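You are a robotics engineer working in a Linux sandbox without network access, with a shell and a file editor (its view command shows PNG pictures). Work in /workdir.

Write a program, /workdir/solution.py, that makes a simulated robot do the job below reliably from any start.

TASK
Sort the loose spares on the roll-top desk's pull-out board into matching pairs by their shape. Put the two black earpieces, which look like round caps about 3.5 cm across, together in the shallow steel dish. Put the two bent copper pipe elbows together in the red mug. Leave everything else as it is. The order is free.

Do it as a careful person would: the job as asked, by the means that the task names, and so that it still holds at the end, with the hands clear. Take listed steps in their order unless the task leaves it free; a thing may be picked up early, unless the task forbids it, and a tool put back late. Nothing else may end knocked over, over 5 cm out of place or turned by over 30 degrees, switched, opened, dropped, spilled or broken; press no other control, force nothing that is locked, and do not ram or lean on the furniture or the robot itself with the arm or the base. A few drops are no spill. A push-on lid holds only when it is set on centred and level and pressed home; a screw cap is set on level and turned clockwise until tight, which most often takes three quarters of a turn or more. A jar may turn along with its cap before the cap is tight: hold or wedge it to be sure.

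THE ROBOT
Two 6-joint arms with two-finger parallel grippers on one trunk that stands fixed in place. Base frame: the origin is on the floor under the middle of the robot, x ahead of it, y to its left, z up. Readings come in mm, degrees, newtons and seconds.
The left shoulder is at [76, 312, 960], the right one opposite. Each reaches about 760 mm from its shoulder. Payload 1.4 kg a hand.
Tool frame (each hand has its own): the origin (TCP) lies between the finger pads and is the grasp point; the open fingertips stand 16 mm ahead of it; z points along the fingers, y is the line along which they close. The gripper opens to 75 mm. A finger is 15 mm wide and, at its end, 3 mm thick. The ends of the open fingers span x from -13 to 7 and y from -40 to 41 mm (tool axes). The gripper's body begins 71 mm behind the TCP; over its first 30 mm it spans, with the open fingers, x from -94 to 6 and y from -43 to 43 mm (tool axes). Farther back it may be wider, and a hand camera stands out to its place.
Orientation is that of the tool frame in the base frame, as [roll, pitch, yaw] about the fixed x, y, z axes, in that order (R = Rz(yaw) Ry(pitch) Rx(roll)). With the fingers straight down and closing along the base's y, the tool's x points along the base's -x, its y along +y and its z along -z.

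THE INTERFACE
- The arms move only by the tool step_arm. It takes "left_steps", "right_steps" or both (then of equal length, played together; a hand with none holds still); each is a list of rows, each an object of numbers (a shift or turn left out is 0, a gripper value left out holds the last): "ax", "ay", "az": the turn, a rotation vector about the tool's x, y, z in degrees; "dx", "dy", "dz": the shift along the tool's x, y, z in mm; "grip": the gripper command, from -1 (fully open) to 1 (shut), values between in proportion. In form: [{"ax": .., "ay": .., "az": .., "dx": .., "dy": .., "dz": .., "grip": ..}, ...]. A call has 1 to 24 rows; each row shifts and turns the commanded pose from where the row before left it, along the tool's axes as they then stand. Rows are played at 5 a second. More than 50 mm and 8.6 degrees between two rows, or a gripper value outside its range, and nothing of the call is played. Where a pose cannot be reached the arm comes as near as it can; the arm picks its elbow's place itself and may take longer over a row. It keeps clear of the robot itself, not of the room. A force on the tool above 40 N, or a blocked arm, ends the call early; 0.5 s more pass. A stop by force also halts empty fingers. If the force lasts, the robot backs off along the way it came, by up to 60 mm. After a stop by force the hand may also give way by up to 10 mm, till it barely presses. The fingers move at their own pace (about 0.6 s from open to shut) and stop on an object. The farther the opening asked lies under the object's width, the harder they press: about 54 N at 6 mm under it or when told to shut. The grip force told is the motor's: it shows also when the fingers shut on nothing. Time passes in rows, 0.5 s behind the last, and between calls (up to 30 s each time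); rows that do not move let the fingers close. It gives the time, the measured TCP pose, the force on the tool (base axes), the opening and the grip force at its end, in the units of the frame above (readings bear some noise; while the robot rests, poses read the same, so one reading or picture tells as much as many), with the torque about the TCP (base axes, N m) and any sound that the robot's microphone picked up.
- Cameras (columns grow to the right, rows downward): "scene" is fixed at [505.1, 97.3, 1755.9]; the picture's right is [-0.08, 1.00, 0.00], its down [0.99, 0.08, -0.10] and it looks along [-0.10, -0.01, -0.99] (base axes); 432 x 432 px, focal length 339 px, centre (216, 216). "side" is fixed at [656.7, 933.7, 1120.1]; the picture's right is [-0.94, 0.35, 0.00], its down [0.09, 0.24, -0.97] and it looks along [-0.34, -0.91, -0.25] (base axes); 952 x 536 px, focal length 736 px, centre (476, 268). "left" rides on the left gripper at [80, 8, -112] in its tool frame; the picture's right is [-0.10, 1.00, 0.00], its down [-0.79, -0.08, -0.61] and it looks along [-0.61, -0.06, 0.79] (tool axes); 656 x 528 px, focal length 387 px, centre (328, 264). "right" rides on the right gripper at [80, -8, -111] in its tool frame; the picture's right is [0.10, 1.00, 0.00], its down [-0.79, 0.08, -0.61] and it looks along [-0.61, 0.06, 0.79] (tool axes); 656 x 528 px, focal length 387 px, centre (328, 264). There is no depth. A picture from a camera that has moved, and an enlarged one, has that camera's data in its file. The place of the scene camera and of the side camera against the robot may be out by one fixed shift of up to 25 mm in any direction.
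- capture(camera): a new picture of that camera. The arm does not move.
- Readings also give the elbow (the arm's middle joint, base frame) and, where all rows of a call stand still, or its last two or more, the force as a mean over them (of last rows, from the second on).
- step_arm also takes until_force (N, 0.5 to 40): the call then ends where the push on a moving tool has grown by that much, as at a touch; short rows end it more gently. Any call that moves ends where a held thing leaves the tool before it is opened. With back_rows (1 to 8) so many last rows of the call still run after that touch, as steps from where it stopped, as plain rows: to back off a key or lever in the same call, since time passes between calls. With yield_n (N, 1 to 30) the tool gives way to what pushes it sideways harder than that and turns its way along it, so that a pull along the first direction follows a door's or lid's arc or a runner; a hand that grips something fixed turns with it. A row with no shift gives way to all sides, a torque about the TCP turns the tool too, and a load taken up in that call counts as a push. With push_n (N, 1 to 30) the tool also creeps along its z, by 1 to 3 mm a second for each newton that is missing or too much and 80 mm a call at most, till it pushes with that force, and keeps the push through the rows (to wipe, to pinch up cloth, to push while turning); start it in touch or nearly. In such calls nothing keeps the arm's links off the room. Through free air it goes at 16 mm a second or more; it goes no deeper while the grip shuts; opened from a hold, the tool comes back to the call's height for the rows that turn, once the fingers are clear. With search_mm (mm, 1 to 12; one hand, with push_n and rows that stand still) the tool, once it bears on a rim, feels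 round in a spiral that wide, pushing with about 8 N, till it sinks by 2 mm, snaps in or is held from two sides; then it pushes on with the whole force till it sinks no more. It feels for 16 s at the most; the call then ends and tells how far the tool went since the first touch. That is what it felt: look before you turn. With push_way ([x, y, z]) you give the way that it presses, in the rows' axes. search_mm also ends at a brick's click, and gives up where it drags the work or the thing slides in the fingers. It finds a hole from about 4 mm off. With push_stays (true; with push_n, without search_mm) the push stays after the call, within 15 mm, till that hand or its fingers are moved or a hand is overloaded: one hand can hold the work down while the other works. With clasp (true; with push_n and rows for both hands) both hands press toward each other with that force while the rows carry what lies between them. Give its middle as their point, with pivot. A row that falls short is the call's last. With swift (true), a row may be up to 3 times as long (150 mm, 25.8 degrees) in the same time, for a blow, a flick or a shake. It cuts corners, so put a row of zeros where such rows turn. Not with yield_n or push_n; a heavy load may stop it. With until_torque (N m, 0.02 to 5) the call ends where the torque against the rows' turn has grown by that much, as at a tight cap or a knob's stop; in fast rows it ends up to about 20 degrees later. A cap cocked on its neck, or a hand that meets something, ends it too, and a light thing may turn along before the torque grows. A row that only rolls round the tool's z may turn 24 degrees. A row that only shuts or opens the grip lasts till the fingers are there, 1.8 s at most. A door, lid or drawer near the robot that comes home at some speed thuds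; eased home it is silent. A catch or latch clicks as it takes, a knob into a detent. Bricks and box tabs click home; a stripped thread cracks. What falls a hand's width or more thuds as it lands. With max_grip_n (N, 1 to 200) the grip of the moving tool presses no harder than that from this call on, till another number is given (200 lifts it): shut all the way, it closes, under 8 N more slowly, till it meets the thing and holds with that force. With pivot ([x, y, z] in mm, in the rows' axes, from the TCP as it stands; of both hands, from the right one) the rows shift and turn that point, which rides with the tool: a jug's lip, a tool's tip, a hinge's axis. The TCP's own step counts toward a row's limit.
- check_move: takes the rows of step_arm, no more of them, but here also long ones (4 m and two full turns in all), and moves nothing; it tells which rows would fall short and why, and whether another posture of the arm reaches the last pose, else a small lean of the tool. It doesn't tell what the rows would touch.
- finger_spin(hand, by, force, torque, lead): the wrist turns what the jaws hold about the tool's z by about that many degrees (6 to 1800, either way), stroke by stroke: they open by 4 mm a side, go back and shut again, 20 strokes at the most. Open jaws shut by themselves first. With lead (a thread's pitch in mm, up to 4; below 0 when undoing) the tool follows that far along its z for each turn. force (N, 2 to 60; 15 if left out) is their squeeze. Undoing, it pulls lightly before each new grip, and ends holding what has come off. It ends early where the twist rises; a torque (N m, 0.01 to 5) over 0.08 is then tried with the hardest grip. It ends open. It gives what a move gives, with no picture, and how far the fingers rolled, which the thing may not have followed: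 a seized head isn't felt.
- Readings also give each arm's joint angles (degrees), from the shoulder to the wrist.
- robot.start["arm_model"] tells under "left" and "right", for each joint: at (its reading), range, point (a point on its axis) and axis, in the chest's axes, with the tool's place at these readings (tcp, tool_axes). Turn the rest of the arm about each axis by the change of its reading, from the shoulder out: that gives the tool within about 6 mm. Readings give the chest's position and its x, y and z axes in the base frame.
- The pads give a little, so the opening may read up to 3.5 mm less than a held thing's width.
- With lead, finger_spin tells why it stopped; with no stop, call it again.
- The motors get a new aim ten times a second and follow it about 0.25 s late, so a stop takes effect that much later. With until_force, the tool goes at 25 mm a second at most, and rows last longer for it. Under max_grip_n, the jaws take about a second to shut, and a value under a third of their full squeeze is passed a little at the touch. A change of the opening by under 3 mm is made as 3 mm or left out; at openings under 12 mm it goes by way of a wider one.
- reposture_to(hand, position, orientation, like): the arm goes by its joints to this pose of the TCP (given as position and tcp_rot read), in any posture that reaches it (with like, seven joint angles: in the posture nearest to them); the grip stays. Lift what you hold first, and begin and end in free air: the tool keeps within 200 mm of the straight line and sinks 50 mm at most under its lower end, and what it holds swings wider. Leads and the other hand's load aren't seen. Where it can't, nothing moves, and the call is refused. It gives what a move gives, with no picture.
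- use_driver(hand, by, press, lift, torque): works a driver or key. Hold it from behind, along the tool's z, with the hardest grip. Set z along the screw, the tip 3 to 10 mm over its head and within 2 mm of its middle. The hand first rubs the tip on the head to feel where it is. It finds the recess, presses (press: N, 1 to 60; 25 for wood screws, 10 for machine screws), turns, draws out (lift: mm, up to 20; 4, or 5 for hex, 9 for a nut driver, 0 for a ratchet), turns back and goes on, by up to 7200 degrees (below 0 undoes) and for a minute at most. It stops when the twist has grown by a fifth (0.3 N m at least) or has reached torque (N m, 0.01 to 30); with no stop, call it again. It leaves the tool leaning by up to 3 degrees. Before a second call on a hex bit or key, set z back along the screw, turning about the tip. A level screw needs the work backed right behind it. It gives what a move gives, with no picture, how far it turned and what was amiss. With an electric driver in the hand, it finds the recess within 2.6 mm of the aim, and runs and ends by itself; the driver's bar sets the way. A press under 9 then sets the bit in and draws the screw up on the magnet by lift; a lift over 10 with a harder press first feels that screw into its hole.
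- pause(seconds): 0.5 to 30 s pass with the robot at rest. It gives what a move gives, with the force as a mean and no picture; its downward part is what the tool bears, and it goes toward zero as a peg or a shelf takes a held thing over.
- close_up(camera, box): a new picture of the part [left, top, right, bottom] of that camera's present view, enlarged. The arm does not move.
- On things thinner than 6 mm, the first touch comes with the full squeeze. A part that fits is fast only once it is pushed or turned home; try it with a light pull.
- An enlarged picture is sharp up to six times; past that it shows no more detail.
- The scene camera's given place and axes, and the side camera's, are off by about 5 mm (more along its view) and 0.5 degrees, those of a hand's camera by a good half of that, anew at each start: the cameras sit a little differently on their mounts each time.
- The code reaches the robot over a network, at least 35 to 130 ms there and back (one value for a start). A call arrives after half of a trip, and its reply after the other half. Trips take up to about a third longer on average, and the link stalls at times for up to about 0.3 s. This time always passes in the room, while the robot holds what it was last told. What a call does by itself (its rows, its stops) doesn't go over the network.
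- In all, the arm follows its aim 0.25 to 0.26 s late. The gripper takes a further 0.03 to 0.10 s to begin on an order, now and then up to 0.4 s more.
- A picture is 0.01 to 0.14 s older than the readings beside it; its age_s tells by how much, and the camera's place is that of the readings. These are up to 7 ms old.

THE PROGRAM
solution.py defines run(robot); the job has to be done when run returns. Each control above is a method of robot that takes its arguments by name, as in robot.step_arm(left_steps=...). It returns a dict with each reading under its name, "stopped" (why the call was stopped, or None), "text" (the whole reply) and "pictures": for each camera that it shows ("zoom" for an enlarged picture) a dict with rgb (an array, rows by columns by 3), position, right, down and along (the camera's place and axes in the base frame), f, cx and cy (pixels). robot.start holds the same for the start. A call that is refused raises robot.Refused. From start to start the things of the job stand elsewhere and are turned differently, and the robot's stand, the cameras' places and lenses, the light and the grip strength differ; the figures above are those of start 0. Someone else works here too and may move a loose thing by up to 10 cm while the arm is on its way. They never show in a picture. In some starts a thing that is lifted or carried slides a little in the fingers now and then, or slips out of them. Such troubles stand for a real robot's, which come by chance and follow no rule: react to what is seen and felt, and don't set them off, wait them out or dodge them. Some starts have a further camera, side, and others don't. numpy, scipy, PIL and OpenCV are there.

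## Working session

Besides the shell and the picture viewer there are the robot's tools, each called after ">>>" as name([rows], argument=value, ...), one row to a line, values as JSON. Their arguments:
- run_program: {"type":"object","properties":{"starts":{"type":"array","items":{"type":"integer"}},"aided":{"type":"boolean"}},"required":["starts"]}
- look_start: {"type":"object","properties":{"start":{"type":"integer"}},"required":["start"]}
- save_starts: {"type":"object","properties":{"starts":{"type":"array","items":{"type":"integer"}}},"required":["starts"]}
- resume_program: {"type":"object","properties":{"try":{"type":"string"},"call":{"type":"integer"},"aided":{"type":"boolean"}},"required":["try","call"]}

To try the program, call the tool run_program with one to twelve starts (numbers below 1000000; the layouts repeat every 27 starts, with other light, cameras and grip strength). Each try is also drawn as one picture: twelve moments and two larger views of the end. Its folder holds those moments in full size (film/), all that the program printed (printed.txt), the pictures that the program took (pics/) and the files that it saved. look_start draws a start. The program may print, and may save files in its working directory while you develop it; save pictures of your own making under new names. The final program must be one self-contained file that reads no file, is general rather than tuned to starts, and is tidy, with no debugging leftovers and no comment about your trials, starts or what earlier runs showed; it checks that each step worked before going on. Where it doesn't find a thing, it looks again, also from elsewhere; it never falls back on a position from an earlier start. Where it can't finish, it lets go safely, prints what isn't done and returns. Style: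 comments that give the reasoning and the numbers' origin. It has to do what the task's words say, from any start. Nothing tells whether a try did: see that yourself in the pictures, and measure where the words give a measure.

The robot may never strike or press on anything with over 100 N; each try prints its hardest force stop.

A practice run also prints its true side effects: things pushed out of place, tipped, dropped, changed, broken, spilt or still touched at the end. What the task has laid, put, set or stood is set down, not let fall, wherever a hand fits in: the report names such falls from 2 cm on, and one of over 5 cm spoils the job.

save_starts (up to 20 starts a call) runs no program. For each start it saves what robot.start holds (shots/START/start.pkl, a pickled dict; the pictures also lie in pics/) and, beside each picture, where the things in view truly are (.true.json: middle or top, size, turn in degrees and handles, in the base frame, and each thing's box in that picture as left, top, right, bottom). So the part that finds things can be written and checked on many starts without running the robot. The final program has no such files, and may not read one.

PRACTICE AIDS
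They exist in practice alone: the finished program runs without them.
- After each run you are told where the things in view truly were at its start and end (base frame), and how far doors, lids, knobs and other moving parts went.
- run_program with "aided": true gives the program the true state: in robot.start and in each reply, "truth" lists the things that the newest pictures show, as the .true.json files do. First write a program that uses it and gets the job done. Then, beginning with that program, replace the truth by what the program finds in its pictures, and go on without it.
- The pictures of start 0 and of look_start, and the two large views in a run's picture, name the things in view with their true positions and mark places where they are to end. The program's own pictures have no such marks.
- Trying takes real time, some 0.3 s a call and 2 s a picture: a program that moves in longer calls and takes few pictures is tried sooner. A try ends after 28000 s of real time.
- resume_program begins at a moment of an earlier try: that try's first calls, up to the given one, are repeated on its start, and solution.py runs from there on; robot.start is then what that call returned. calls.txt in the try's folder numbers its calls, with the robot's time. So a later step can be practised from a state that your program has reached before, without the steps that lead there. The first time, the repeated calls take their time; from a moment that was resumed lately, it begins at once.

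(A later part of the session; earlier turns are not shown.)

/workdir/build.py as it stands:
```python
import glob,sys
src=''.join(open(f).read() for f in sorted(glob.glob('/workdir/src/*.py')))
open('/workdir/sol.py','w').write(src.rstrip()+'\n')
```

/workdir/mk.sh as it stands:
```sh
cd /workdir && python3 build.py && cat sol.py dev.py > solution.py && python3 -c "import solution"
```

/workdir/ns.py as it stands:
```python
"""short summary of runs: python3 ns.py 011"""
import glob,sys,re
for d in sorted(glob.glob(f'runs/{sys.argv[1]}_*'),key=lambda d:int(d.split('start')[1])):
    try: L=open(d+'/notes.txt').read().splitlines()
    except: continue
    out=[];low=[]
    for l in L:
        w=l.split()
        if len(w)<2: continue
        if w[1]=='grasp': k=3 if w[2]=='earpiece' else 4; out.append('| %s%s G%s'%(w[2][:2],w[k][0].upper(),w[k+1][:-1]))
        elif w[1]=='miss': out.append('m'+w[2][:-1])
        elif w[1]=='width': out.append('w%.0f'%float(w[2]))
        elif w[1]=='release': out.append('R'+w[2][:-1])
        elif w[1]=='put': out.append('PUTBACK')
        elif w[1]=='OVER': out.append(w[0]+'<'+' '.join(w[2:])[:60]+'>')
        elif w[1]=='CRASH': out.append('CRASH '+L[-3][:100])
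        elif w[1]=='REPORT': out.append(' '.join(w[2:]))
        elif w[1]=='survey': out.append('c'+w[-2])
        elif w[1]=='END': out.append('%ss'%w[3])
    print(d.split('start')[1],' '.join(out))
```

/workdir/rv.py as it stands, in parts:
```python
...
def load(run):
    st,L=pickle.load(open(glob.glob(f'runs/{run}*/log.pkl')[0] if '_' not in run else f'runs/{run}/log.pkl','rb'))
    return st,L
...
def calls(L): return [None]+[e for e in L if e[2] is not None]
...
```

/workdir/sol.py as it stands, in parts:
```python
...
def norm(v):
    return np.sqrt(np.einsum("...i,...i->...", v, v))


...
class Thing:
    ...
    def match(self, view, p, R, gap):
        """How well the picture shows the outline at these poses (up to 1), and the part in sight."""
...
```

>>> run_program(starts=[0,2,4,6,8,11,14,15,16,20,22,26], aided=true)

```text
start 0: the program ran to its end; ended at 619 s after 247 calls; force stops 0; side effects: none; picture: runs/015_start0/film.png
truly, at the start (base frame, mm): earpiece middle [646.0, 170.0, 750.0], turned -150.0 degrees; steel parts dish middle [525.0, 33.0, 759.0], turned -180.0 degrees; earpiece middle [635.0, 127.0, 751.0], turned -150.0 degrees; copper elbow middle [520.0, 233.0, 744.0], turned -28.0 degrees; mug middle [441.0, -114.0, 783.0], turned -168.0 degrees; copper elbow middle [652.0, -160.0, 744.0], turned 179.0 degrees; black desk chair backrest middle [207.0, 655.0, 742.0], turned to -0.0 degrees (shut 0.0, open 18.0)
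truly, at the end (base frame, mm): earpiece middle [553.0, 26.0, 764.0], turned -91.0 degrees; steel parts dish middle [526.0, 32.0, 759.0], turned 180.0 degrees; earpiece middle [499.0, 30.0, 765.0], turned 171.0 degrees; copper elbow middle [475.0, 95.0, 758.0], turned 1.0 degrees; mug middle [442.0, -114.0, 783.0], turned -169.0 degrees; copper elbow middle [472.0, -106.0, 753.0], turned -131.0 degrees; black desk chair backrest middle [207.0, 655.0, 742.0], turned to -0.0 degrees (shut 0.0, open 18.0)
truly, parts that move: black desk chair backrest turns from 0 (shut) to 18 (open) degrees: -0 at the start, -0 to -0 on the way, -0 at the end; roll-top desk right writing board slides from 0 (shut) to 320 (open) mm: 300 at the start, 299.8 to 300 on the way, 299.8 at the end; roll-top desk right top drawer slides from 0 (shut) to 400 (open) mm: 0 at the start, 0 to 0 on the way, 0 at the end
Trying again: the copper elbow slipped out.
Trying again: the copper elbow slipped out.
Trying again: the earpiece slipped out.
Trying again: the earpiece has slid in the fingers.
Trying again: the earpiece slipped out.
Trying again: the earpiece is not where it was.
Not done: one copper elbow is seen neither in the red mug nor on the board.

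start 2: the program ran to its end; ended at 559 s after 209 calls; force stops 0; side effects: elbow on the floor; ear piece a was dropped, not set down; earpiece was let fall 6 cm into its place; picture: runs/015_start2/film.png
truly, at the start (base frame, mm): earpiece middle [647.0, 170.0, 750.0], turned -150.0 degrees; steel parts dish middle [525.0, 32.0, 759.0], turned 180.0 degrees; earpiece middle [635.0, 127.0, 751.0], turned -150.0 degrees; copper elbow middle [513.0, 251.0, 744.0], turned -66.0 degrees; mug middle [469.0, -126.0, 783.0], turned -110.0 degrees; copper elbow middle [632.0, -151.0, 744.0], turned 71.0 degrees; case opener middle [560.0, 167.0, 747.0], turned 155.0 degrees; work mat middle [570.0, 55.0, 736.0], turned -179.0 degrees
truly, at the end (base frame, mm): earpiece middle [543.0, 61.0, 764.0], turned -171.0 degrees; steel parts dish middle [526.0, 32.0, 759.0], turned -180.0 degrees; earpiece middle [507.0, 22.0, 768.0], turned -160.0 degrees; copper elbow middle [476.0, -115.0, 753.0], turned 115.0 degrees; mug middle [470.0, -127.0, 783.0], turned -111.0 degrees; copper elbow middle [142.0, -263.0, 9.0], turned 79.0 degrees; black desk chair backrest middle [207.0, 655.0, 742.0], turned to -0.0 degrees (shut 0.0, open 18.0)
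truly, parts that move: black desk chair backrest turns from 0 (shut) to 18 (open) degrees: -0 at the start, -0 to -0 on the way, -0 at the end; roll-top desk right writing board slides from 0 (shut) to 320 (open) mm: 300 at the start, 299.8 to 300 on the way, 299.8 at the end; roll-top desk right top drawer slides from 0 (shut) to 400 (open) mm: 0 at the start, 0 to 0 on the way, 0 at the end
Trying again: the copper elbow slipped out.
Trying again: the copper elbow slipped out.
Trying again: the earpiece slipped out.
Trying again: the earpiece slipped out.
Not done: one copper elbow is seen neither in the red mug nor on the board.

start 4: the program ran to its end; ended at 515 s after 234 calls; force stops 0; side effects: none; picture: runs/015_start4/film.png
truly, at the start (base frame, mm): earpiece middle [646.0, 120.0, 750.0], turned -150.0 degrees; steel parts dish middle [525.0, -17.0, 759.0], turned 180.0 degrees; earpiece middle [635.0, 77.0, 751.0], turned -150.0 degrees; copper elbow middle [553.0, 184.0, 744.0], turned -160.0 degrees; mug middle [495.0, -179.0, 783.0], turned -90.0 degrees; copper elbow middle [630.0, -166.0, 744.0], turned -50.0 degrees; case opener middle [560.0, 117.0, 747.0], turned 155.0 degrees; work mat middle [570.0, 5.0, 736.0], turned -179.0 degrees; wristwatch middle [638.0, 207.0, 741.0], turned -140.0 degrees
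truly, at the end (base frame, mm): earpiece middle [555.0, -17.0, 764.0], turned -100.0 degrees; steel parts dish middle [525.0, -18.0, 759.0], turned 180.0 degrees; earpiece middle [504.0, -34.0, 765.0], turned -170.0 degrees; copper elbow middle [492.0, -166.0, 753.0], turned 142.0 degrees; mug middle [495.0, -180.0, 783.0], turned -90.0 degrees; copper elbow middle [492.0, -161.0, 771.0], turned 93.0 degrees; black desk chair backrest middle [207.0, 605.0, 742.0], turned to -0.0 degrees (shut 0.0, open 18.0)
truly, parts that move: black desk chair backrest turns from 0 (shut) to 18 (open) degrees: -0 at the start, -0 to -0 on the way, -0 at the end; roll-top desk right writing board slides from 0 (shut) to 320 (open) mm: 300 at the start, 299.9 to 300 on the way, 299.9 at the end; roll-top desk right top drawer slides from 0 (shut) to 400 (open) mm: 0 at the start, 0 to 0 on the way, 0 at the end
Trying again: the copper elbow slipped out.
Trying again: the copper elbow slipped out.
Trying again: the earpiece slipped out.
Trying again: the earpiece slipped out.
Done: earpieces in the dish, elbows in the mug.

start 6: the program ran to its end; ended at 517 s after 232 calls; force stops 0; side effects: none; picture: runs/015_start6/film.png
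truly, at the start (base frame, mm): earpiece middle [647.0, 170.0, 750.0], turned -150.0 degrees; steel parts dish middle [525.0, 32.0, 759.0], turned 180.0 degrees; earpiece middle [635.0, 127.0, 751.0], turned -150.0 degrees; copper elbow middle [427.0, 218.0, 744.0], turned -32.0 degrees; mug middle [488.0, -136.0, 783.0], turned -129.0 degrees; copper elbow middle [626.0, -154.0, 744.0], turned -136.0 degrees; case opener middle [560.0, 167.0, 747.0], turned 155.0 degrees; work mat middle [570.0, 55.0, 736.0], turned -179.0 degrees
truly, at the end (base frame, mm): earpiece middle [551.0, 32.0, 764.0], turned 131.0 degrees; steel parts dish middle [525.0, 32.0, 759.0], turned 180.0 degrees; earpiece middle [503.0, 44.0, 765.0], turned 147.0 degrees; copper elbow middle [498.0, -127.0, 752.0], turned -119.0 degrees; mug middle [488.0, -137.0, 783.0], turned -129.0 degrees; copper elbow middle [500.0, -116.0, 771.0], turned -159.0 degrees; black desk chair backrest middle [207.0, 655.0, 742.0], turned to -0.0 degrees (shut 0.0, open 18.0)
truly, parts that move: black desk chair backrest turns from 0 (shut) to 18 (open) degrees: -0 at the start, -0 to -0 on the way, -0 at the end; roll-top desk right writing board slides from 0 (shut) to 320 (open) mm: 300 at the start, 299.9 to 300 on the way, 299.9 at the end
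Trying again: the copper elbow slipped out.
Trying again: the copper elbow slipped out.
Trying again: the earpiece slipped out.
Trying again: the earpiece slipped out.
Done: earpieces in the dish, elbows in the mug.

start 8: the program ran to its end; ended at 636 s after 248 calls; force stops 0; side effects: ear piece b was dropped, not set down; earpiece was let fall 10 cm into its place; picture: runs/015_start8/film.png
truly, at the start (base frame, mm): earpiece middle [647.0, 220.0, 750.0], turned -150.0 degrees; steel parts dish middle [525.0, 82.0, 759.0], turned 180.0 degrees; earpiece middle [635.0, 177.0, 751.0], turned -150.0 degrees; copper elbow middle [553.0, 283.0, 744.0], turned -160.0 degrees; mug middle [495.0, -80.0, 783.0], turned -90.0 degrees; copper elbow middle [630.0, -67.0, 744.0], turned -50.0 degrees; case opener middle [560.0, 217.0, 747.0], turned 155.0 degrees; work mat middle [570.0, 105.0, 736.0], turned -179.0 degrees
truly, at the end (base frame, mm): earpiece middle [538.0, 58.0, 764.0], turned -174.0 degrees; steel parts dish middle [526.0, 82.0, 759.0], turned 180.0 degrees; earpiece middle [572.0, 158.0, 757.0], turned 84.0 degrees; copper elbow middle [498.0, -62.0, 753.0], turned -96.0 degrees; mug middle [496.0, -80.0, 783.0], turned -90.0 degrees; copper elbow middle [481.0, -68.0, 781.0], turned 90.0 degrees; case opener middle [561.0, 218.0, 747.0], turned 155.0 degrees
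truly, parts that move: roll-top desk right writing board slides from 0 (shut) to 320 (open) mm: 300 at the start, 299.6 to 300 on the way, 299.6 at the end
Trying again: the copper elbow is not where it was.
Trying again: the copper elbow slipped out.
Trying again: the copper elbow slipped out.
Trying again: the earpiece slipped out.
Trying again: the earpiece slipped out.
Not done: one earpiece is seen neither in the steel dish nor on the board.

start 11: the program ran to its end; ended at 393 s after 178 calls; force stops 0; side effects: ear piece b was dropped, not set down; earpiece was let fall 4 cm into its place; earpiece was let fall 5 cm into its place; picture: runs/015_start11/film.png
truly, at the start (base frame, mm): earpiece middle [597.0, 220.0, 750.0], turned -150.0 degrees; steel parts dish middle [475.0, 82.0, 759.0], turned 180.0 degrees; earpiece middle [585.0, 177.0, 751.0], turned -150.0 degrees; copper elbow middle [492.0, 289.0, 744.0], turned -142.0 degrees; mug middle [414.0, -83.0, 783.0], turned -144.0 degrees; copper elbow middle [578.0, -95.0, 744.0], turned -131.0 degrees; case opener middle [510.0, 217.0, 747.0], turned 155.0 degrees; work mat middle [520.0, 105.0, 736.0], turned -179.0 degrees; wristwatch middle [588.0, 306.0, 741.0], turned -140.0 degrees; link tool middle [613.0, 110.0, 744.0], turned 180.0 degrees; roll-top desk right writing board middle [588.0, 92.0, 725.0], slid to 300.0 (shut 0.0, open 320.0)
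truly, at the end (base frame, mm): earpiece middle [516.0, 103.0, 764.0], turned -152.0 degrees; steel parts dish middle [475.0, 82.0, 759.0], turned 180.0 degrees; earpiece middle [476.0, 122.0, 765.0], turned -100.0 degrees; copper elbow middle [429.0, -68.0, 771.0], turned -86.0 degrees; mug middle [414.0, -83.0, 783.0], turned -144.0 degrees; copper elbow middle [427.0, -74.0, 752.0], turned 179.0 degrees; case opener middle [510.0, 217.0, 747.0], turned 155.0 degrees
truly, parts that move: roll-top desk right writing board slides from 0 (shut) to 320 (open) mm: 300 at the start, 299.9 to 300 on the way, 299.9 at the end
Trying again: the copper elbow slipped out.
Trying again: the copper elbow slipped out.
Trying again: the copper elbow is not where it was.
Trying again: the earpiece slipped out.
Trying again: the earpiece slipped out.
Done: earpieces in the dish, elbows in the mug.

start 14: the program ran to its end; ended at 1239 s after 442 calls; force stops 0; side effects: elbow on the floor; earpiece was let fall 5 cm into its place; picture: runs/015_start14/film.png
truly, at the start (base frame, mm): earpiece middle [696.0, 170.0, 750.0], turned -150.0 degrees; steel parts dish middle [575.0, 32.0, 759.0], turned 180.0 degrees; earpiece middle [685.0, 127.0, 751.0], turned -150.0 degrees; copper elbow middle [474.0, 186.0, 744.0], turned -67.0 degrees; mug middle [505.0, -127.0, 783.0], turned -95.0 degrees; copper elbow middle [655.0, -116.0, 744.0], turned 158.0 degrees; case opener middle [610.0, 167.0, 747.0], turned 155.0 degrees
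truly, at the end (base frame, mm): earpiece middle [602.0, 51.0, 764.0], turned -90.0 degrees; steel parts dish middle [589.0, 27.0, 759.0], turned -153.0 degrees; earpiece middle [556.0, 34.0, 768.0], turned 41.0 degrees; copper elbow middle [715.0, 871.0, 9.0], turned 124.0 degrees; mug middle [508.0, -128.0, 783.0], turned -97.0 degrees; copper elbow middle [512.0, -112.0, 753.0], turned 56.0 degrees; black desk chair backrest middle [257.0, 655.0, 742.0], turned to -0.0 degrees (shut 0.0, open 18.0)
truly, parts that move: black desk chair backrest turns from 0 (shut) to 18 (open) degrees: -0 at the start, -0 to -0 on the way, -0 at the end; roll-top desk right writing board slides from 0 (shut) to 320 (open) mm: 300 at the start, 298.1 to 300 on the way, 298.1 at the end
Trying again: the copper elbow slipped out.
Trying again: the earpiece slipped out.
Trying again: the earpiece slipped out.
Trying again: the fingers did not get down to the earpiece.
Trying again: the fingers did not get down to the copper elbow.
Trying again: the fingers did not get down to the copper elbow.
Trying again: the fingers did not get down to the earpiece.
Trying again: the earpiece slipped out.
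Trying again: the copper elbow slipped out.
Trying again: the robot refused: row 3 steps farther than a row can; nothing moved.
Not done: one copper elbow is seen neither in the red mug nor on the board.

start 15: the program ran to its end; ended at 588 s after 219 calls; force stops 0; side effects: none; picture: runs/015_start15/film.png
truly, at the start (base frame, mm): earpiece middle [647.0, 170.0, 750.0], turned -150.0 degrees; steel parts dish middle [525.0, 32.0, 759.0], turned 180.0 degrees; earpiece middle [635.0, 127.0, 751.0], turned -150.0 degrees; copper elbow middle [521.0, 231.0, 744.0], turned 74.0 degrees; mug middle [495.0, -130.0, 783.0], turned -90.0 degrees; copper elbow middle [587.0, -156.0, 744.0], turned -99.0 degrees; case opener middle [560.0, 167.0, 747.0], turned 155.0 degrees; work mat middle [570.0, 55.0, 736.0], turned -179.0 degrees
truly, at the end (base frame, mm): earpiece middle [554.0, 39.0, 764.0], turned -79.0 degrees; steel parts dish middle [525.0, 32.0, 759.0], turned 180.0 degrees; earpiece middle [506.0, 8.0, 765.0], turned 180.0 degrees; copper elbow middle [439.0, 55.0, 744.0], turned 73.0 degrees; mug middle [495.0, -130.0, 783.0], turned -90.0 degrees; copper elbow middle [495.0, -113.0, 753.0], turned 175.0 degrees; black desk chair backrest middle [207.0, 655.0, 742.0], turned to -0.0 degrees (shut 0.0, open 18.0)
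truly, parts that move: black desk chair backrest turns from 0 (shut) to 18 (open) degrees: -0 at the start, -0 to -0 on the way, -0 at the end; roll-top desk right writing board slides from 0 (shut) to 320 (open) mm: 300 at the start, 300 to 300 on the way, 300 at the end; roll-top desk right top drawer slides from 0 (shut) to 400 (open) mm: 0 at the start, 0 to 0 on the way, 0 at the end
Trying again: the copper elbow slipped out.
Trying again: the copper elbow slipped out.
Trying again: the earpiece slipped out.
Trying again: the earpiece slipped out.
Not done: one copper elbow is seen neither in the red mug nor on the board.

start 16: the program ran to its end; ended at 517 s after 191 calls; force stops 0; side effects: ear piece b was dropped, not set down; earpiece was let fall 5 cm into its place; picture: runs/015_start16/film.png
truly, at the start (base frame, mm): earpiece middle [646.0, 120.0, 750.0], turned -150.0 degrees; steel parts dish middle [525.0, -17.0, 759.0], turned 180.0 degrees; earpiece middle [635.0, 77.0, 751.0], turned -150.0 degrees; copper elbow middle [421.0, 198.0, 744.0], turned -176.0 degrees; mug middle [495.0, -179.0, 783.0], turned -90.0 degrees; copper elbow middle [621.0, -203.0, 744.0], turned -141.0 degrees; case opener middle [560.0, 117.0, 747.0], turned 155.0 degrees; work mat middle [570.0, 5.0, 736.0], turned -179.0 degrees; wristwatch middle [638.0, 207.0, 741.0], turned -140.0 degrees
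truly, at the end (base frame, mm): earpiece middle [551.0, -7.0, 764.0], turned -158.0 degrees; steel parts dish middle [525.0, -18.0, 759.0], turned 180.0 degrees; earpiece middle [506.0, -21.0, 765.0], turned 144.0 degrees; copper elbow middle [479.0, -110.0, 757.0], turned 4.0 degrees; mug middle [495.0, -180.0, 783.0], turned -90.0 degrees; copper elbow middle [500.0, -170.0, 752.0], turned -180.0 degrees; black desk chair backrest middle [207.0, 605.0, 742.0], turned to -0.0 degrees (shut 0.0, open 18.0)
truly, parts that move: black desk chair backrest turns from 0 (shut) to 18 (open) degrees: -0 at the start, -0 to -0 on the way, -0 at the end; roll-top desk right writing board slides from 0 (shut) to 320 (open) mm: 300 at the start, 300 to 300 on the way, 300 at the end
Trying again: the copper elbow slipped out.
Trying again: the copper elbow slipped out.
Trying again: the earpiece has slid in the fingers.
Trying again: the earpiece slipped out.
Trying again: the earpiece slipped out.
Not done: one copper elbow is seen neither in the red mug nor on the board.

start 20: the program ran to its end; ended at 489 s after 231 calls; force stops 0; side effects: earpiece was let fall 5 cm into its place; picture: runs/015_start20/film.png
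truly, at the start (base frame, mm): earpiece middle [696.0, 120.0, 750.0], turned -150.0 degrees; steel parts dish middle [575.0, -18.0, 759.0], turned 180.0 degrees; earpiece middle [685.0, 77.0, 751.0], turned -150.0 degrees; copper elbow middle [558.0, 198.0, 744.0], turned -47.0 degrees; mug middle [551.0, -173.0, 784.0], turned -176.0 degrees; copper elbow middle [693.0, -179.0, 744.0], turned -93.0 degrees; case opener middle [610.0, 117.0, 747.0], turned 155.0 degrees
truly, at the end (base frame, mm): earpiece middle [606.0, -23.0, 764.0], turned -147.0 degrees; steel parts dish middle [576.0, -18.0, 759.0], turned 180.0 degrees; earpiece middle [549.0, -13.0, 765.0], turned -141.0 degrees; copper elbow middle [570.0, -173.0, 752.0], turned -3.0 degrees; mug middle [552.0, -173.0, 784.0], turned -175.0 degrees; copper elbow middle [569.0, -185.0, 770.0], turned 137.0 degrees; black desk chair backrest middle [257.0, 605.0, 742.0], turned to -0.0 degrees (shut 0.0, open 18.0)
truly, parts that move: black desk chair backrest turns from 0 (shut) to 18 (open) degrees: -0 at the start, -0 to -0 on the way, -0 at the end; roll-top desk right writing board slides from 0 (shut) to 320 (open) mm: 300 at the start, 299.9 to 300 on the way, 299.9 at the end
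Trying again: the copper elbow slipped out.
Trying again: the copper elbow slipped out.
Trying again: the fingers did not get down to the copper elbow.
Trying again: the earpiece has slid in the fingers.
Trying again: the earpiece slipped out.
Trying again: the earpiece has slid in the fingers.
Trying again: the earpiece slipped out.
Done: earpieces in the dish, elbows in the mug.

start 22: the program ran to its end; ended at 577 s after 220 calls; force stops 0; side effects: elbow on the floor; picture: runs/015_start22/film.png
truly, at the start (base frame, mm): earpiece middle [647.0, 220.0, 750.0], turned -150.0 degrees; steel parts dish middle [525.0, 82.0, 759.0], turned 180.0 degrees; earpiece middle [635.0, 177.0, 751.0], turned -150.0 degrees; copper elbow middle [531.0, 287.0, 744.0], turned -55.0 degrees; mug middle [495.0, -80.0, 783.0], turned -90.0 degrees; copper elbow middle [572.0, -70.0, 744.0], turned 175.0 degrees; case opener middle [560.0, 217.0, 747.0], turned 155.0 degrees; work mat middle [570.0, 105.0, 736.0], turned -179.0 degrees; wristwatch middle [638.0, 306.0, 741.0], turned -140.0 degrees
truly, at the end (base frame, mm): earpiece middle [551.0, 94.0, 764.0], turned -142.0 degrees; steel parts dish middle [525.0, 82.0, 759.0], turned 180.0 degrees; earpiece middle [506.0, 65.0, 765.0], turned 133.0 degrees; copper elbow middle [324.0, 205.0, 9.0], turned 67.0 degrees; mug middle [495.0, -80.0, 783.0], turned -90.0 degrees; copper elbow middle [494.0, -53.0, 753.0], turned -65.0 degrees; case opener middle [560.0, 217.0, 747.0], turned 155.0 degrees
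truly, parts that move: roll-top desk right writing board slides from 0 (shut) to 320 (open) mm: 300 at the start, 300 to 300 on the way, 300 at the end
Trying again: the copper elbow slipped out.
Trying again: the copper elbow slipped out.
Trying again: the earpiece slipped out.
Trying again: the earpiece slipped out.
Not done: one copper elbow is seen neither in the red mug nor on the board.

start 26: the program ran to its end; ended at 472 s after 195 calls; force stops 0; side effects: ear piece a on the floor; elbow on the floor; picture: runs/015_start26/film.png
truly, at the start (base frame, mm): earpiece middle [746.0, 170.0, 750.0], turned -150.0 degrees; steel parts dish middle [625.0, 33.0, 759.0], turned 180.0 degrees; earpiece middle [735.0, 127.0, 751.0], turned -150.0 degrees; copper elbow middle [631.0, 245.0, 744.0], turned -103.0 degrees; mug middle [562.0, -125.0, 783.0], turned -78.0 degrees; copper elbow middle [747.0, -137.0, 744.0], turned 25.0 degrees
truly, at the end (base frame, mm): earpiece middle [337.0, 349.0, 12.0], turned 40.0 degrees; steel parts dish middle [626.0, 33.0, 759.0], turned 180.0 degrees; earpiece middle [605.0, 10.0, 765.0], turned 180.0 degrees; copper elbow middle [557.0, -114.0, 752.0], turned -96.0 degrees; mug middle [562.0, -125.0, 783.0], turned -78.0 degrees; copper elbow middle [701.0, -870.0, 9.0], turned 20.0 degrees; black desk chair backrest middle [307.0, 655.0, 742.0], turned to -0.0 degrees (shut 0.0, open 18.0)
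truly, parts that move: black desk chair backrest turns from 0 (shut) to 18 (open) degrees: -0 at the start, -0 to -0 on the way, -0 at the end; roll-top desk right writing board slides from 0 (shut) to 320 (open) mm: 300 at the start, 299.9 to 300 on the way, 299.9 at the end
Trying again: the copper elbow is not where it was.
Trying again: the copper elbow slipped out.
Trying again: the earpiece slipped out.
Trying again: the earpiece slipped out.
Not done: one copper elbow is seen neither in the red mug nor on the board; one earpiece is seen neither in the steel dish nor on the board.
```

```bash
cd /workdir && tail -5 solution.py && python3 ns.py 015 | sed 's/the copper elbow/E/g; s/the earpiece/P/g; s/slipped out/SLIP/g' | cut -c1-520
```

```text
        rows=[dict(r) for r in rows[:k+3]];rows[k]['grip']=-1.0;rows[-1]['grip']=1.0;note('INJECT',k)
        r=s.robot.step_arm(**{s.hand+'_steps':rows});s.read(r);s.command,s.command_known=s.q,False
        return s.shut(20)
    _step(s,rows,**o)
Arm.step=_step2
0 c4 | coL G0.0 m2.0 w17 R1.4 [30]<E SLIP> c4 | coL G0.0 m4.5 w17 R0.9 [57]<E SLIP> c5 | coR G2.0 m2.9 w17 R0.3 m0.7 c554 | eaL G0.7 m3.0 w34 R0.0 [120]<P SLIP> c560 | eaL G4.3 m2.4 w45 R0.0 [143]<P has slid in the fingers> [144]<P SLIP> c559 | eaL G0.0 [156]<P is not where it was> c561 | eaL G0.0 m1.5 w35 R0.0 m2.0 c559 | eaL G2.7 m3.6 w34 R0.0 m0.7 c558 ['one copper elbow is seen neither in the red mug nor on the board'] 2034s
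2 c0 | coL G0.0 m1.1 w17 R1.4 m1.9 c766 | coR G0.5 m2.4 w17 R0.5 [63]<E SLIP> c764 | coR G0.7 m1.9 w17 R0.5 [91]<E SLIP> c765 | eaL G1.4 m2.3 w34 R0.0 [118]<P SLIP> c764 | eaL G3.0 m1.9 w34 R0.0 [141]<P SLIP> c767 | eaL G4.5 m1.9 w45 R0.1 m6.5 c765 ['one copper elbow is seen neither in the red mug nor on the board'] 1800s
4 c4 | coL G0.1 m2.0 w17 R2.1 [28]<E SLIP> c5 | coL G0.8 m2.7 w17 R1.8 [56]<E SLIP> c5 | coL G0.0 m1.2 w17 R2.1 m2.2 c422 | coR G0.9 m1.9 w17 R0.9 m1.4 c741 | eaL G3.1 m2.1 w34 R0.0 [143]<P SLIP> c740 | eaL G5.2 m2.0 w35 R0.0 [167]<P SLIP> c738 | eaL G0.7 m1.8 w36 R0.0 m0.4 c741 | eaL G2.1 m2.8 w34 R0.0 m1.6 c741 [] 1690s
6 c9 | coL G0.0 m0.8 w17 R1.1 [30]<E SLIP> c8 | coL G0.0 m2.0 w17 R1.2 [53]<E SLIP> c8 | coL G0.0 m1.9 w17 R1.3 m2.0 c634 | coR G0.6 m1.3 w17 R3.1 m2.2 c776 | eaL G1.1 m3.3 w34 R0.0 [142]<P SLIP> c781 | eaL G3.7 m2.1 w36 R0.0 [166]<P SLIP> c781 | eaL G4.2 m1.5 w44 R0.0 m1.2 c777 | eaL G0.4 m2.4 w32 R0.0 m0.5 c783 [] 1769s
8 c0 | coL G0.0 m2.0 w17 R1.3 m2.1 c751 | coL G1.1 [47]<E is not where it was> c749 | coR G0.8 m2.2 w18 R2.4 [77]<E SLIP> c747 | coR G0.6 m3.5 w17 R0.6 [103]<E SLIP> c750 | coR G0.8 m3.3 w18 R0.5 m1.6 c1132 | eaL G0.7 m2.1 w35 R0.0 [159]<P SLIP> c1133 | eaL G1.1 m7.0 w37 R0.0 [188]<P SLIP> c1132 | eaL G4.3 m1.5 w34 R0.0 m1.9 c1131 ['one earpiece is seen neither in the steel dish nor on the board'] 2003s
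11 c10 | coL G0.0 m1.7 w17 R1.6 [29]<E SLIP> c9 | coL G0.0 m1.2 w17 R1.4 [50]<E SLIP> c9 | coR G0.4 m2.0 w17 R2.7 m1.7 c675 | coL G9.3 [96]<E is not where it was> c672 | coL G8.7 m2.1 w17 R2.7 m2.4 c1022 | eaL G0.4 m1.5 w34 R0.0 [146]<P SLIP> c1025 | eaL G3.6 m1.9 w33 R0.0 [169]<P SLIP> c1023 [] 1274s
14 c0 | coL G0.0 m3.0 w17 R0.9 [33]<E SLIP> c0 | coR G1.0 m1.5 w17 R0.7 m1.2 c729 | eaL G2.5 m5.7 w34 R0.0 [91]<P SLIP> c730 | eaL G4.1 m2.6 w32 R0.0 [119]<P SLIP> c731 | eaL G0.4 m9.5 [167]<the fingers did not get down to P> c725 | coL G3.5 m14.5 [191]<the fingers did not get down to E> c727 | coL G10.3 m10.5 [215]<the fingers did not get down to E> c729 | eaL G2.9 m17.8 [261]<the fingers did not get down to P> c733 | eaR G3.7 m6.8 w36 R0.0 [309]<P SLIP> c737 | coL G0.0 m6.2 w17 R1.1 [335]<E SLIP> c741 | eaL G0.6 
15 c0 | coL G0.1 m1.4 w17 R1.9 [26]<E SLIP> c0 | coL G0.0 m2.3 w17 R1.5 [49]<E SLIP> c0 | coR G1.0 m2.3 w17 R2.8 m1.6 c743 | eaL G0.7 m1.3 w34 R0.0 [102]<P SLIP> c747 | eaL G4.5 m1.0 w45 R0.0 [126]<P SLIP> c748 | eaL G1.0 m1.9 w35 R0.0 m1.2 c746 | eaL G3.1 m2.1 w34 R0.0 m0.9 c744 ['one copper elbow is seen neither in the red mug nor on the board'] 1918s
16 c3 | coL G0.0 m1.5 w17 R1.9 [29]<E SLIP> c5 | coR G0.4 m1.2 w17 R2.7 [53]<E SLIP> c5 | coR G0.3 m0.4 w17 R2.5 m1.7 c705 | eaL G1.2 m1.9 w34 R0.0 [107]<P has slid in the fingers> [108]<P SLIP> c705 | eaL G3.0 m2.2 w34 R0.0 [131]<P SLIP> c707 | eaL G6.4 m1.9 w42 R0.0 m0.6 c707 ['one copper elbow is seen neither in the red mug nor on the board'] 1809s
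20 c0 | coL G0.2 m0.9 w17 R2.7 [31]<E SLIP> c0 | coR G0.9 m2.3 w17 R3.6 [60]<E SLIP> c0 | coL G0.8 m18.8 [82]<the fingers did not get down to E> c0 | coR G0.8 m1.9 w18 R3.4 m1.3 c715 | coR G9.5 m4.5 w18 R4.3 m1.4 c1006 | eaL G2.8 m3.2 w34 R0.0 [169]<P has slid in the fingers> [170]<P SLIP> c1001 | eaL G4.5 m1.9 w34 R0.0 [193]<P has slid in the fingers> [194]<P SLIP> c1000 | eaL G8.9 m1.9 w36 R1.0 m2.3 c991 [] 1629s
22 c6 | coL G0.0 m0.5 w17 R1.6 [28]<E SLIP> c6 | coL G0.1 m2.0 w17 R1.0 [49]<E SLIP> c6 | coR G2.6 m3.9 w17 R0.5 m0.7 c181 | eaL G1.2 m2.1 w35 R0.0 [108]<P SLIP> c179 | eaL G3.2 m2.3 w35 R0.0 [131]<P SLIP> c180 | eaL G5.1 m1.9 w43 R0.0 m1.3 c179 | eaL G0.6 m2.3 w35 R0.0 m1.5 c181 ['one copper elbow is seen neither in the red mug nor on the board'] 1822s
26 c0 | coL G0.5 m1.4 w17 R2.9 m1.6 c738 | coR G1.6 [50]<E is not where it was> c739 | coR G0.9 m1.9 w17 R1.0 [71]<E SLIP> c738 | eaL G6.9 m6.1 w32 R0.0 [102]<P SLIP> c735 | eaL G6.5 m4.0 w34 R0.0 [131]<P SLIP> c734 | eaL G1.7 m6.0 w34 R0.1 m0.5 c732 ['one copper elbow is seen neither in the red mug nor on the board', 'one earpiece is seen neither in the steel dish nor on the board'] 1558s
```

```bash
cd /workdir && cat > sl.py <<'EOF'
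"""where dropped things ended: python3 sl.py 015"""
from tops import *
import re
for d in sorted(glob.glob(f'runs/{sys.argv[1]}_*'),key=lambda d:int(d.split('start')[1])):
    run=d[5:];st,L=load(run);C=calls(L)
    for l in open(d+'/notes.txt'):
        m=re.match(r'\[(\d+)\] INJECT',l)
        if not m: continue
        n=int(m[1]);e=C[n+1];h='left' if 'left_steps' in e[1] else 'right';k=[x[1] for x in L if x[0]=='look' and x[1]['n']<=n][-1];name=k['load'][0]
        nx=[i for i in range(n,len(C)) if C[i][0]=='capture' and C[i][1]['camera']=='scene']
        if not nx: continue
        tr=C[nx[0]][2]['truth'];pv=C[[i for i in range(1,n) if C[i][0]=='capture' and C[i][1]['camera']=='scene'][-1]][2]['truth']
        di=[t for t in tr if 'dish' in t['name']][0]['centre']
        new=[t for t in tr if t['name']==name and all(norm(np.array(t['centre'])-u['centre'])>4 for u in pv)]
        rows=e[1][h+'_steps'];sp=norm(np.array([rows[-3][a] for a in('dx','dy','dz')]))*5
        print(run[9:],n,name[:3],'z %.0f v %.0f'%(e[2][h+'_position'][2]-735,sp),[((np.array(t['centre'])-(*di[:2],735)).astype(int).tolist(),t['tilt']) for t in new])
EOF
python3 sl.py 015
```

```text
0 28 cop z 106 v 79 [([-58, 103, 12], 6)]
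0 55 cop z 181 v 78 [([-51, 64, 23], 90)]
0 116 ear z 100 v 72 [([87, 120, 16], 0)]
0 140 ear z 98 v 53 [([40, 92, 16], 0)]
2 59 cop z 114 v 77 [([112, -215, 9], 0)]
2 87 cop z 127 v 77 [([-383, -295, -726], 180)]
2 116 ear z 93 v 74 [([69, 98, 19], 105)]
2 137 ear z 84 v 80 [([17, 29, 29], 0)]
4 24 cop z 86 v 79 [([-14, 153, 12], 0)]
4 52 cop z 98 v 80 [([-32, 112, 12], 0)]
4 139 ear z 94 v 73 [([88, 112, 16], 0)]
4 163 ear z 96 v 80 [([31, 95, 16], 0)]
6 26 cop z 70 v 78 [([-94, 181, 9], 0)]
6 49 cop z 88 v 79 [([-95, 138, 9], 0)]
6 138 ear z 104 v 72 [([87, 122, 16], 0)]
6 162 ear z 105 v 79 [([63, 98, 19], 145)]
8 75 cop z 235 v 79 [([60, -129, 11], 6)]
8 101 cop z 235 v 79 [([81, -146, 9], 0)]
8 155 ear z 125 v 73 [([44, 92, 16], 0)]
8 184 ear z 206 v 78 [([46, 76, 22], 61)]
11 25 cop z 159 v 79 [([13, 31, 26], 0)]
11 48 cop z 155 v 77 [([132, -82, 12], 0)]
11 142 ear z 99 v 57 [([5, 38, 30], 0)]
11 165 ear z 90 v 79 [([41, 21, 29], 180), ([1, 40, 30], 0)]
14 31 cop z 160 v 80 [([-40, 75, 12], 0)]
14 87 ear z 92 v 76 [([-34, 29, 35], 70)]
14 115 ear z 100 v 76 [([-2, 88, 15], 0)]
14 333 cop z 258 v 79 [([126, 844, -726], 180)]
15 24 cop z 80 v 77 [([-29, 184, 11], 5)]
15 45 cop z 129 v 79 [([-86, 23, 9], 0)]
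15 98 ear z 115 v 80 [([91, 110, 16], 0)]
15 122 ear z 113 v 78 [([70, 90, 16], 0)]
16 25 cop z 145 v 79 [([-46, -93, 22], 90)]
16 51 cop z 162 v 76 [([82, -190, 9], 0)]
16 104 ear z 94 v 77 [([-19, -3, 30], 0)]
16 127 ear z 97 v 76 [([50, 85, 15], 0)]
20 27 cop z 124 v 80 [([7, 15, 26], 0)]
20 58 cop z 105 v 78 [([29, -8, 26], 0)]
20 166 ear z 98 v 75 [([-25, 4, 30], 0)]
20 190 ear z 104 v 76 [([40, 83, 15], 0)]
22 26 cop z 80 v 80 [([-12, 175, 11], 7)]
22 47 cop z 131 v 69 [([-201, 123, -726], 180)]
22 104 ear z 96 v 70 [([99, 101, 16], 0)]
22 127 ear z 96 v 73 [([89, 134, 21], 106)]
26 69 cop z 146 v 77 [([76, -903, -726], 180)]
26 98 ear z 118 v 79 [([-288, 317, -723], 180)]
26 127 ear z 119 v 77 [([-10, 129, 16], 180)]
```

```bash
cd /workdir && sh mk.sh && ls && wc -l src/*.py sol.py solution.py && ls tries 2>/dev/null | tail
```

```text
al.py
build.py
ck.py
cm.py
dev.py
em.py
ev.py
ev2.py
explib.py
fitE.py
fr.py
fr2.py
ft.py
ft2.py
ft3.py
ft4.py
ft5.py
ft6.py
ft7.py
ft8.py
ft9.py
inn.py
kin.py
lag.py
mg.py
mk.sh
mkset.py
mont.py
nl.py
ns.py
pics
plan0.py
reg0.py
reg1.py
reg2.py
reg3.py
rp.py
runs
rv.py
shots
sl.py
slip.py
sol.py
solution.py
src
start0
sub.py
t1.py
t2.py
t3.py
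t4.py
tab.py
tools.py
tops.py
v
vis0.py
way.py
   116 src/a_head.py
   119 src/b_arm.py
   113 src/c_view.py
    79 src/d_board.py
   430 src/e_things.py
   109 src/g_chart.py
   294 src/h_plan.py
   265 src/i_control.py
   287 src/j_job.py
  1812 sol.py
  1861 solution.py
  5485 total
```

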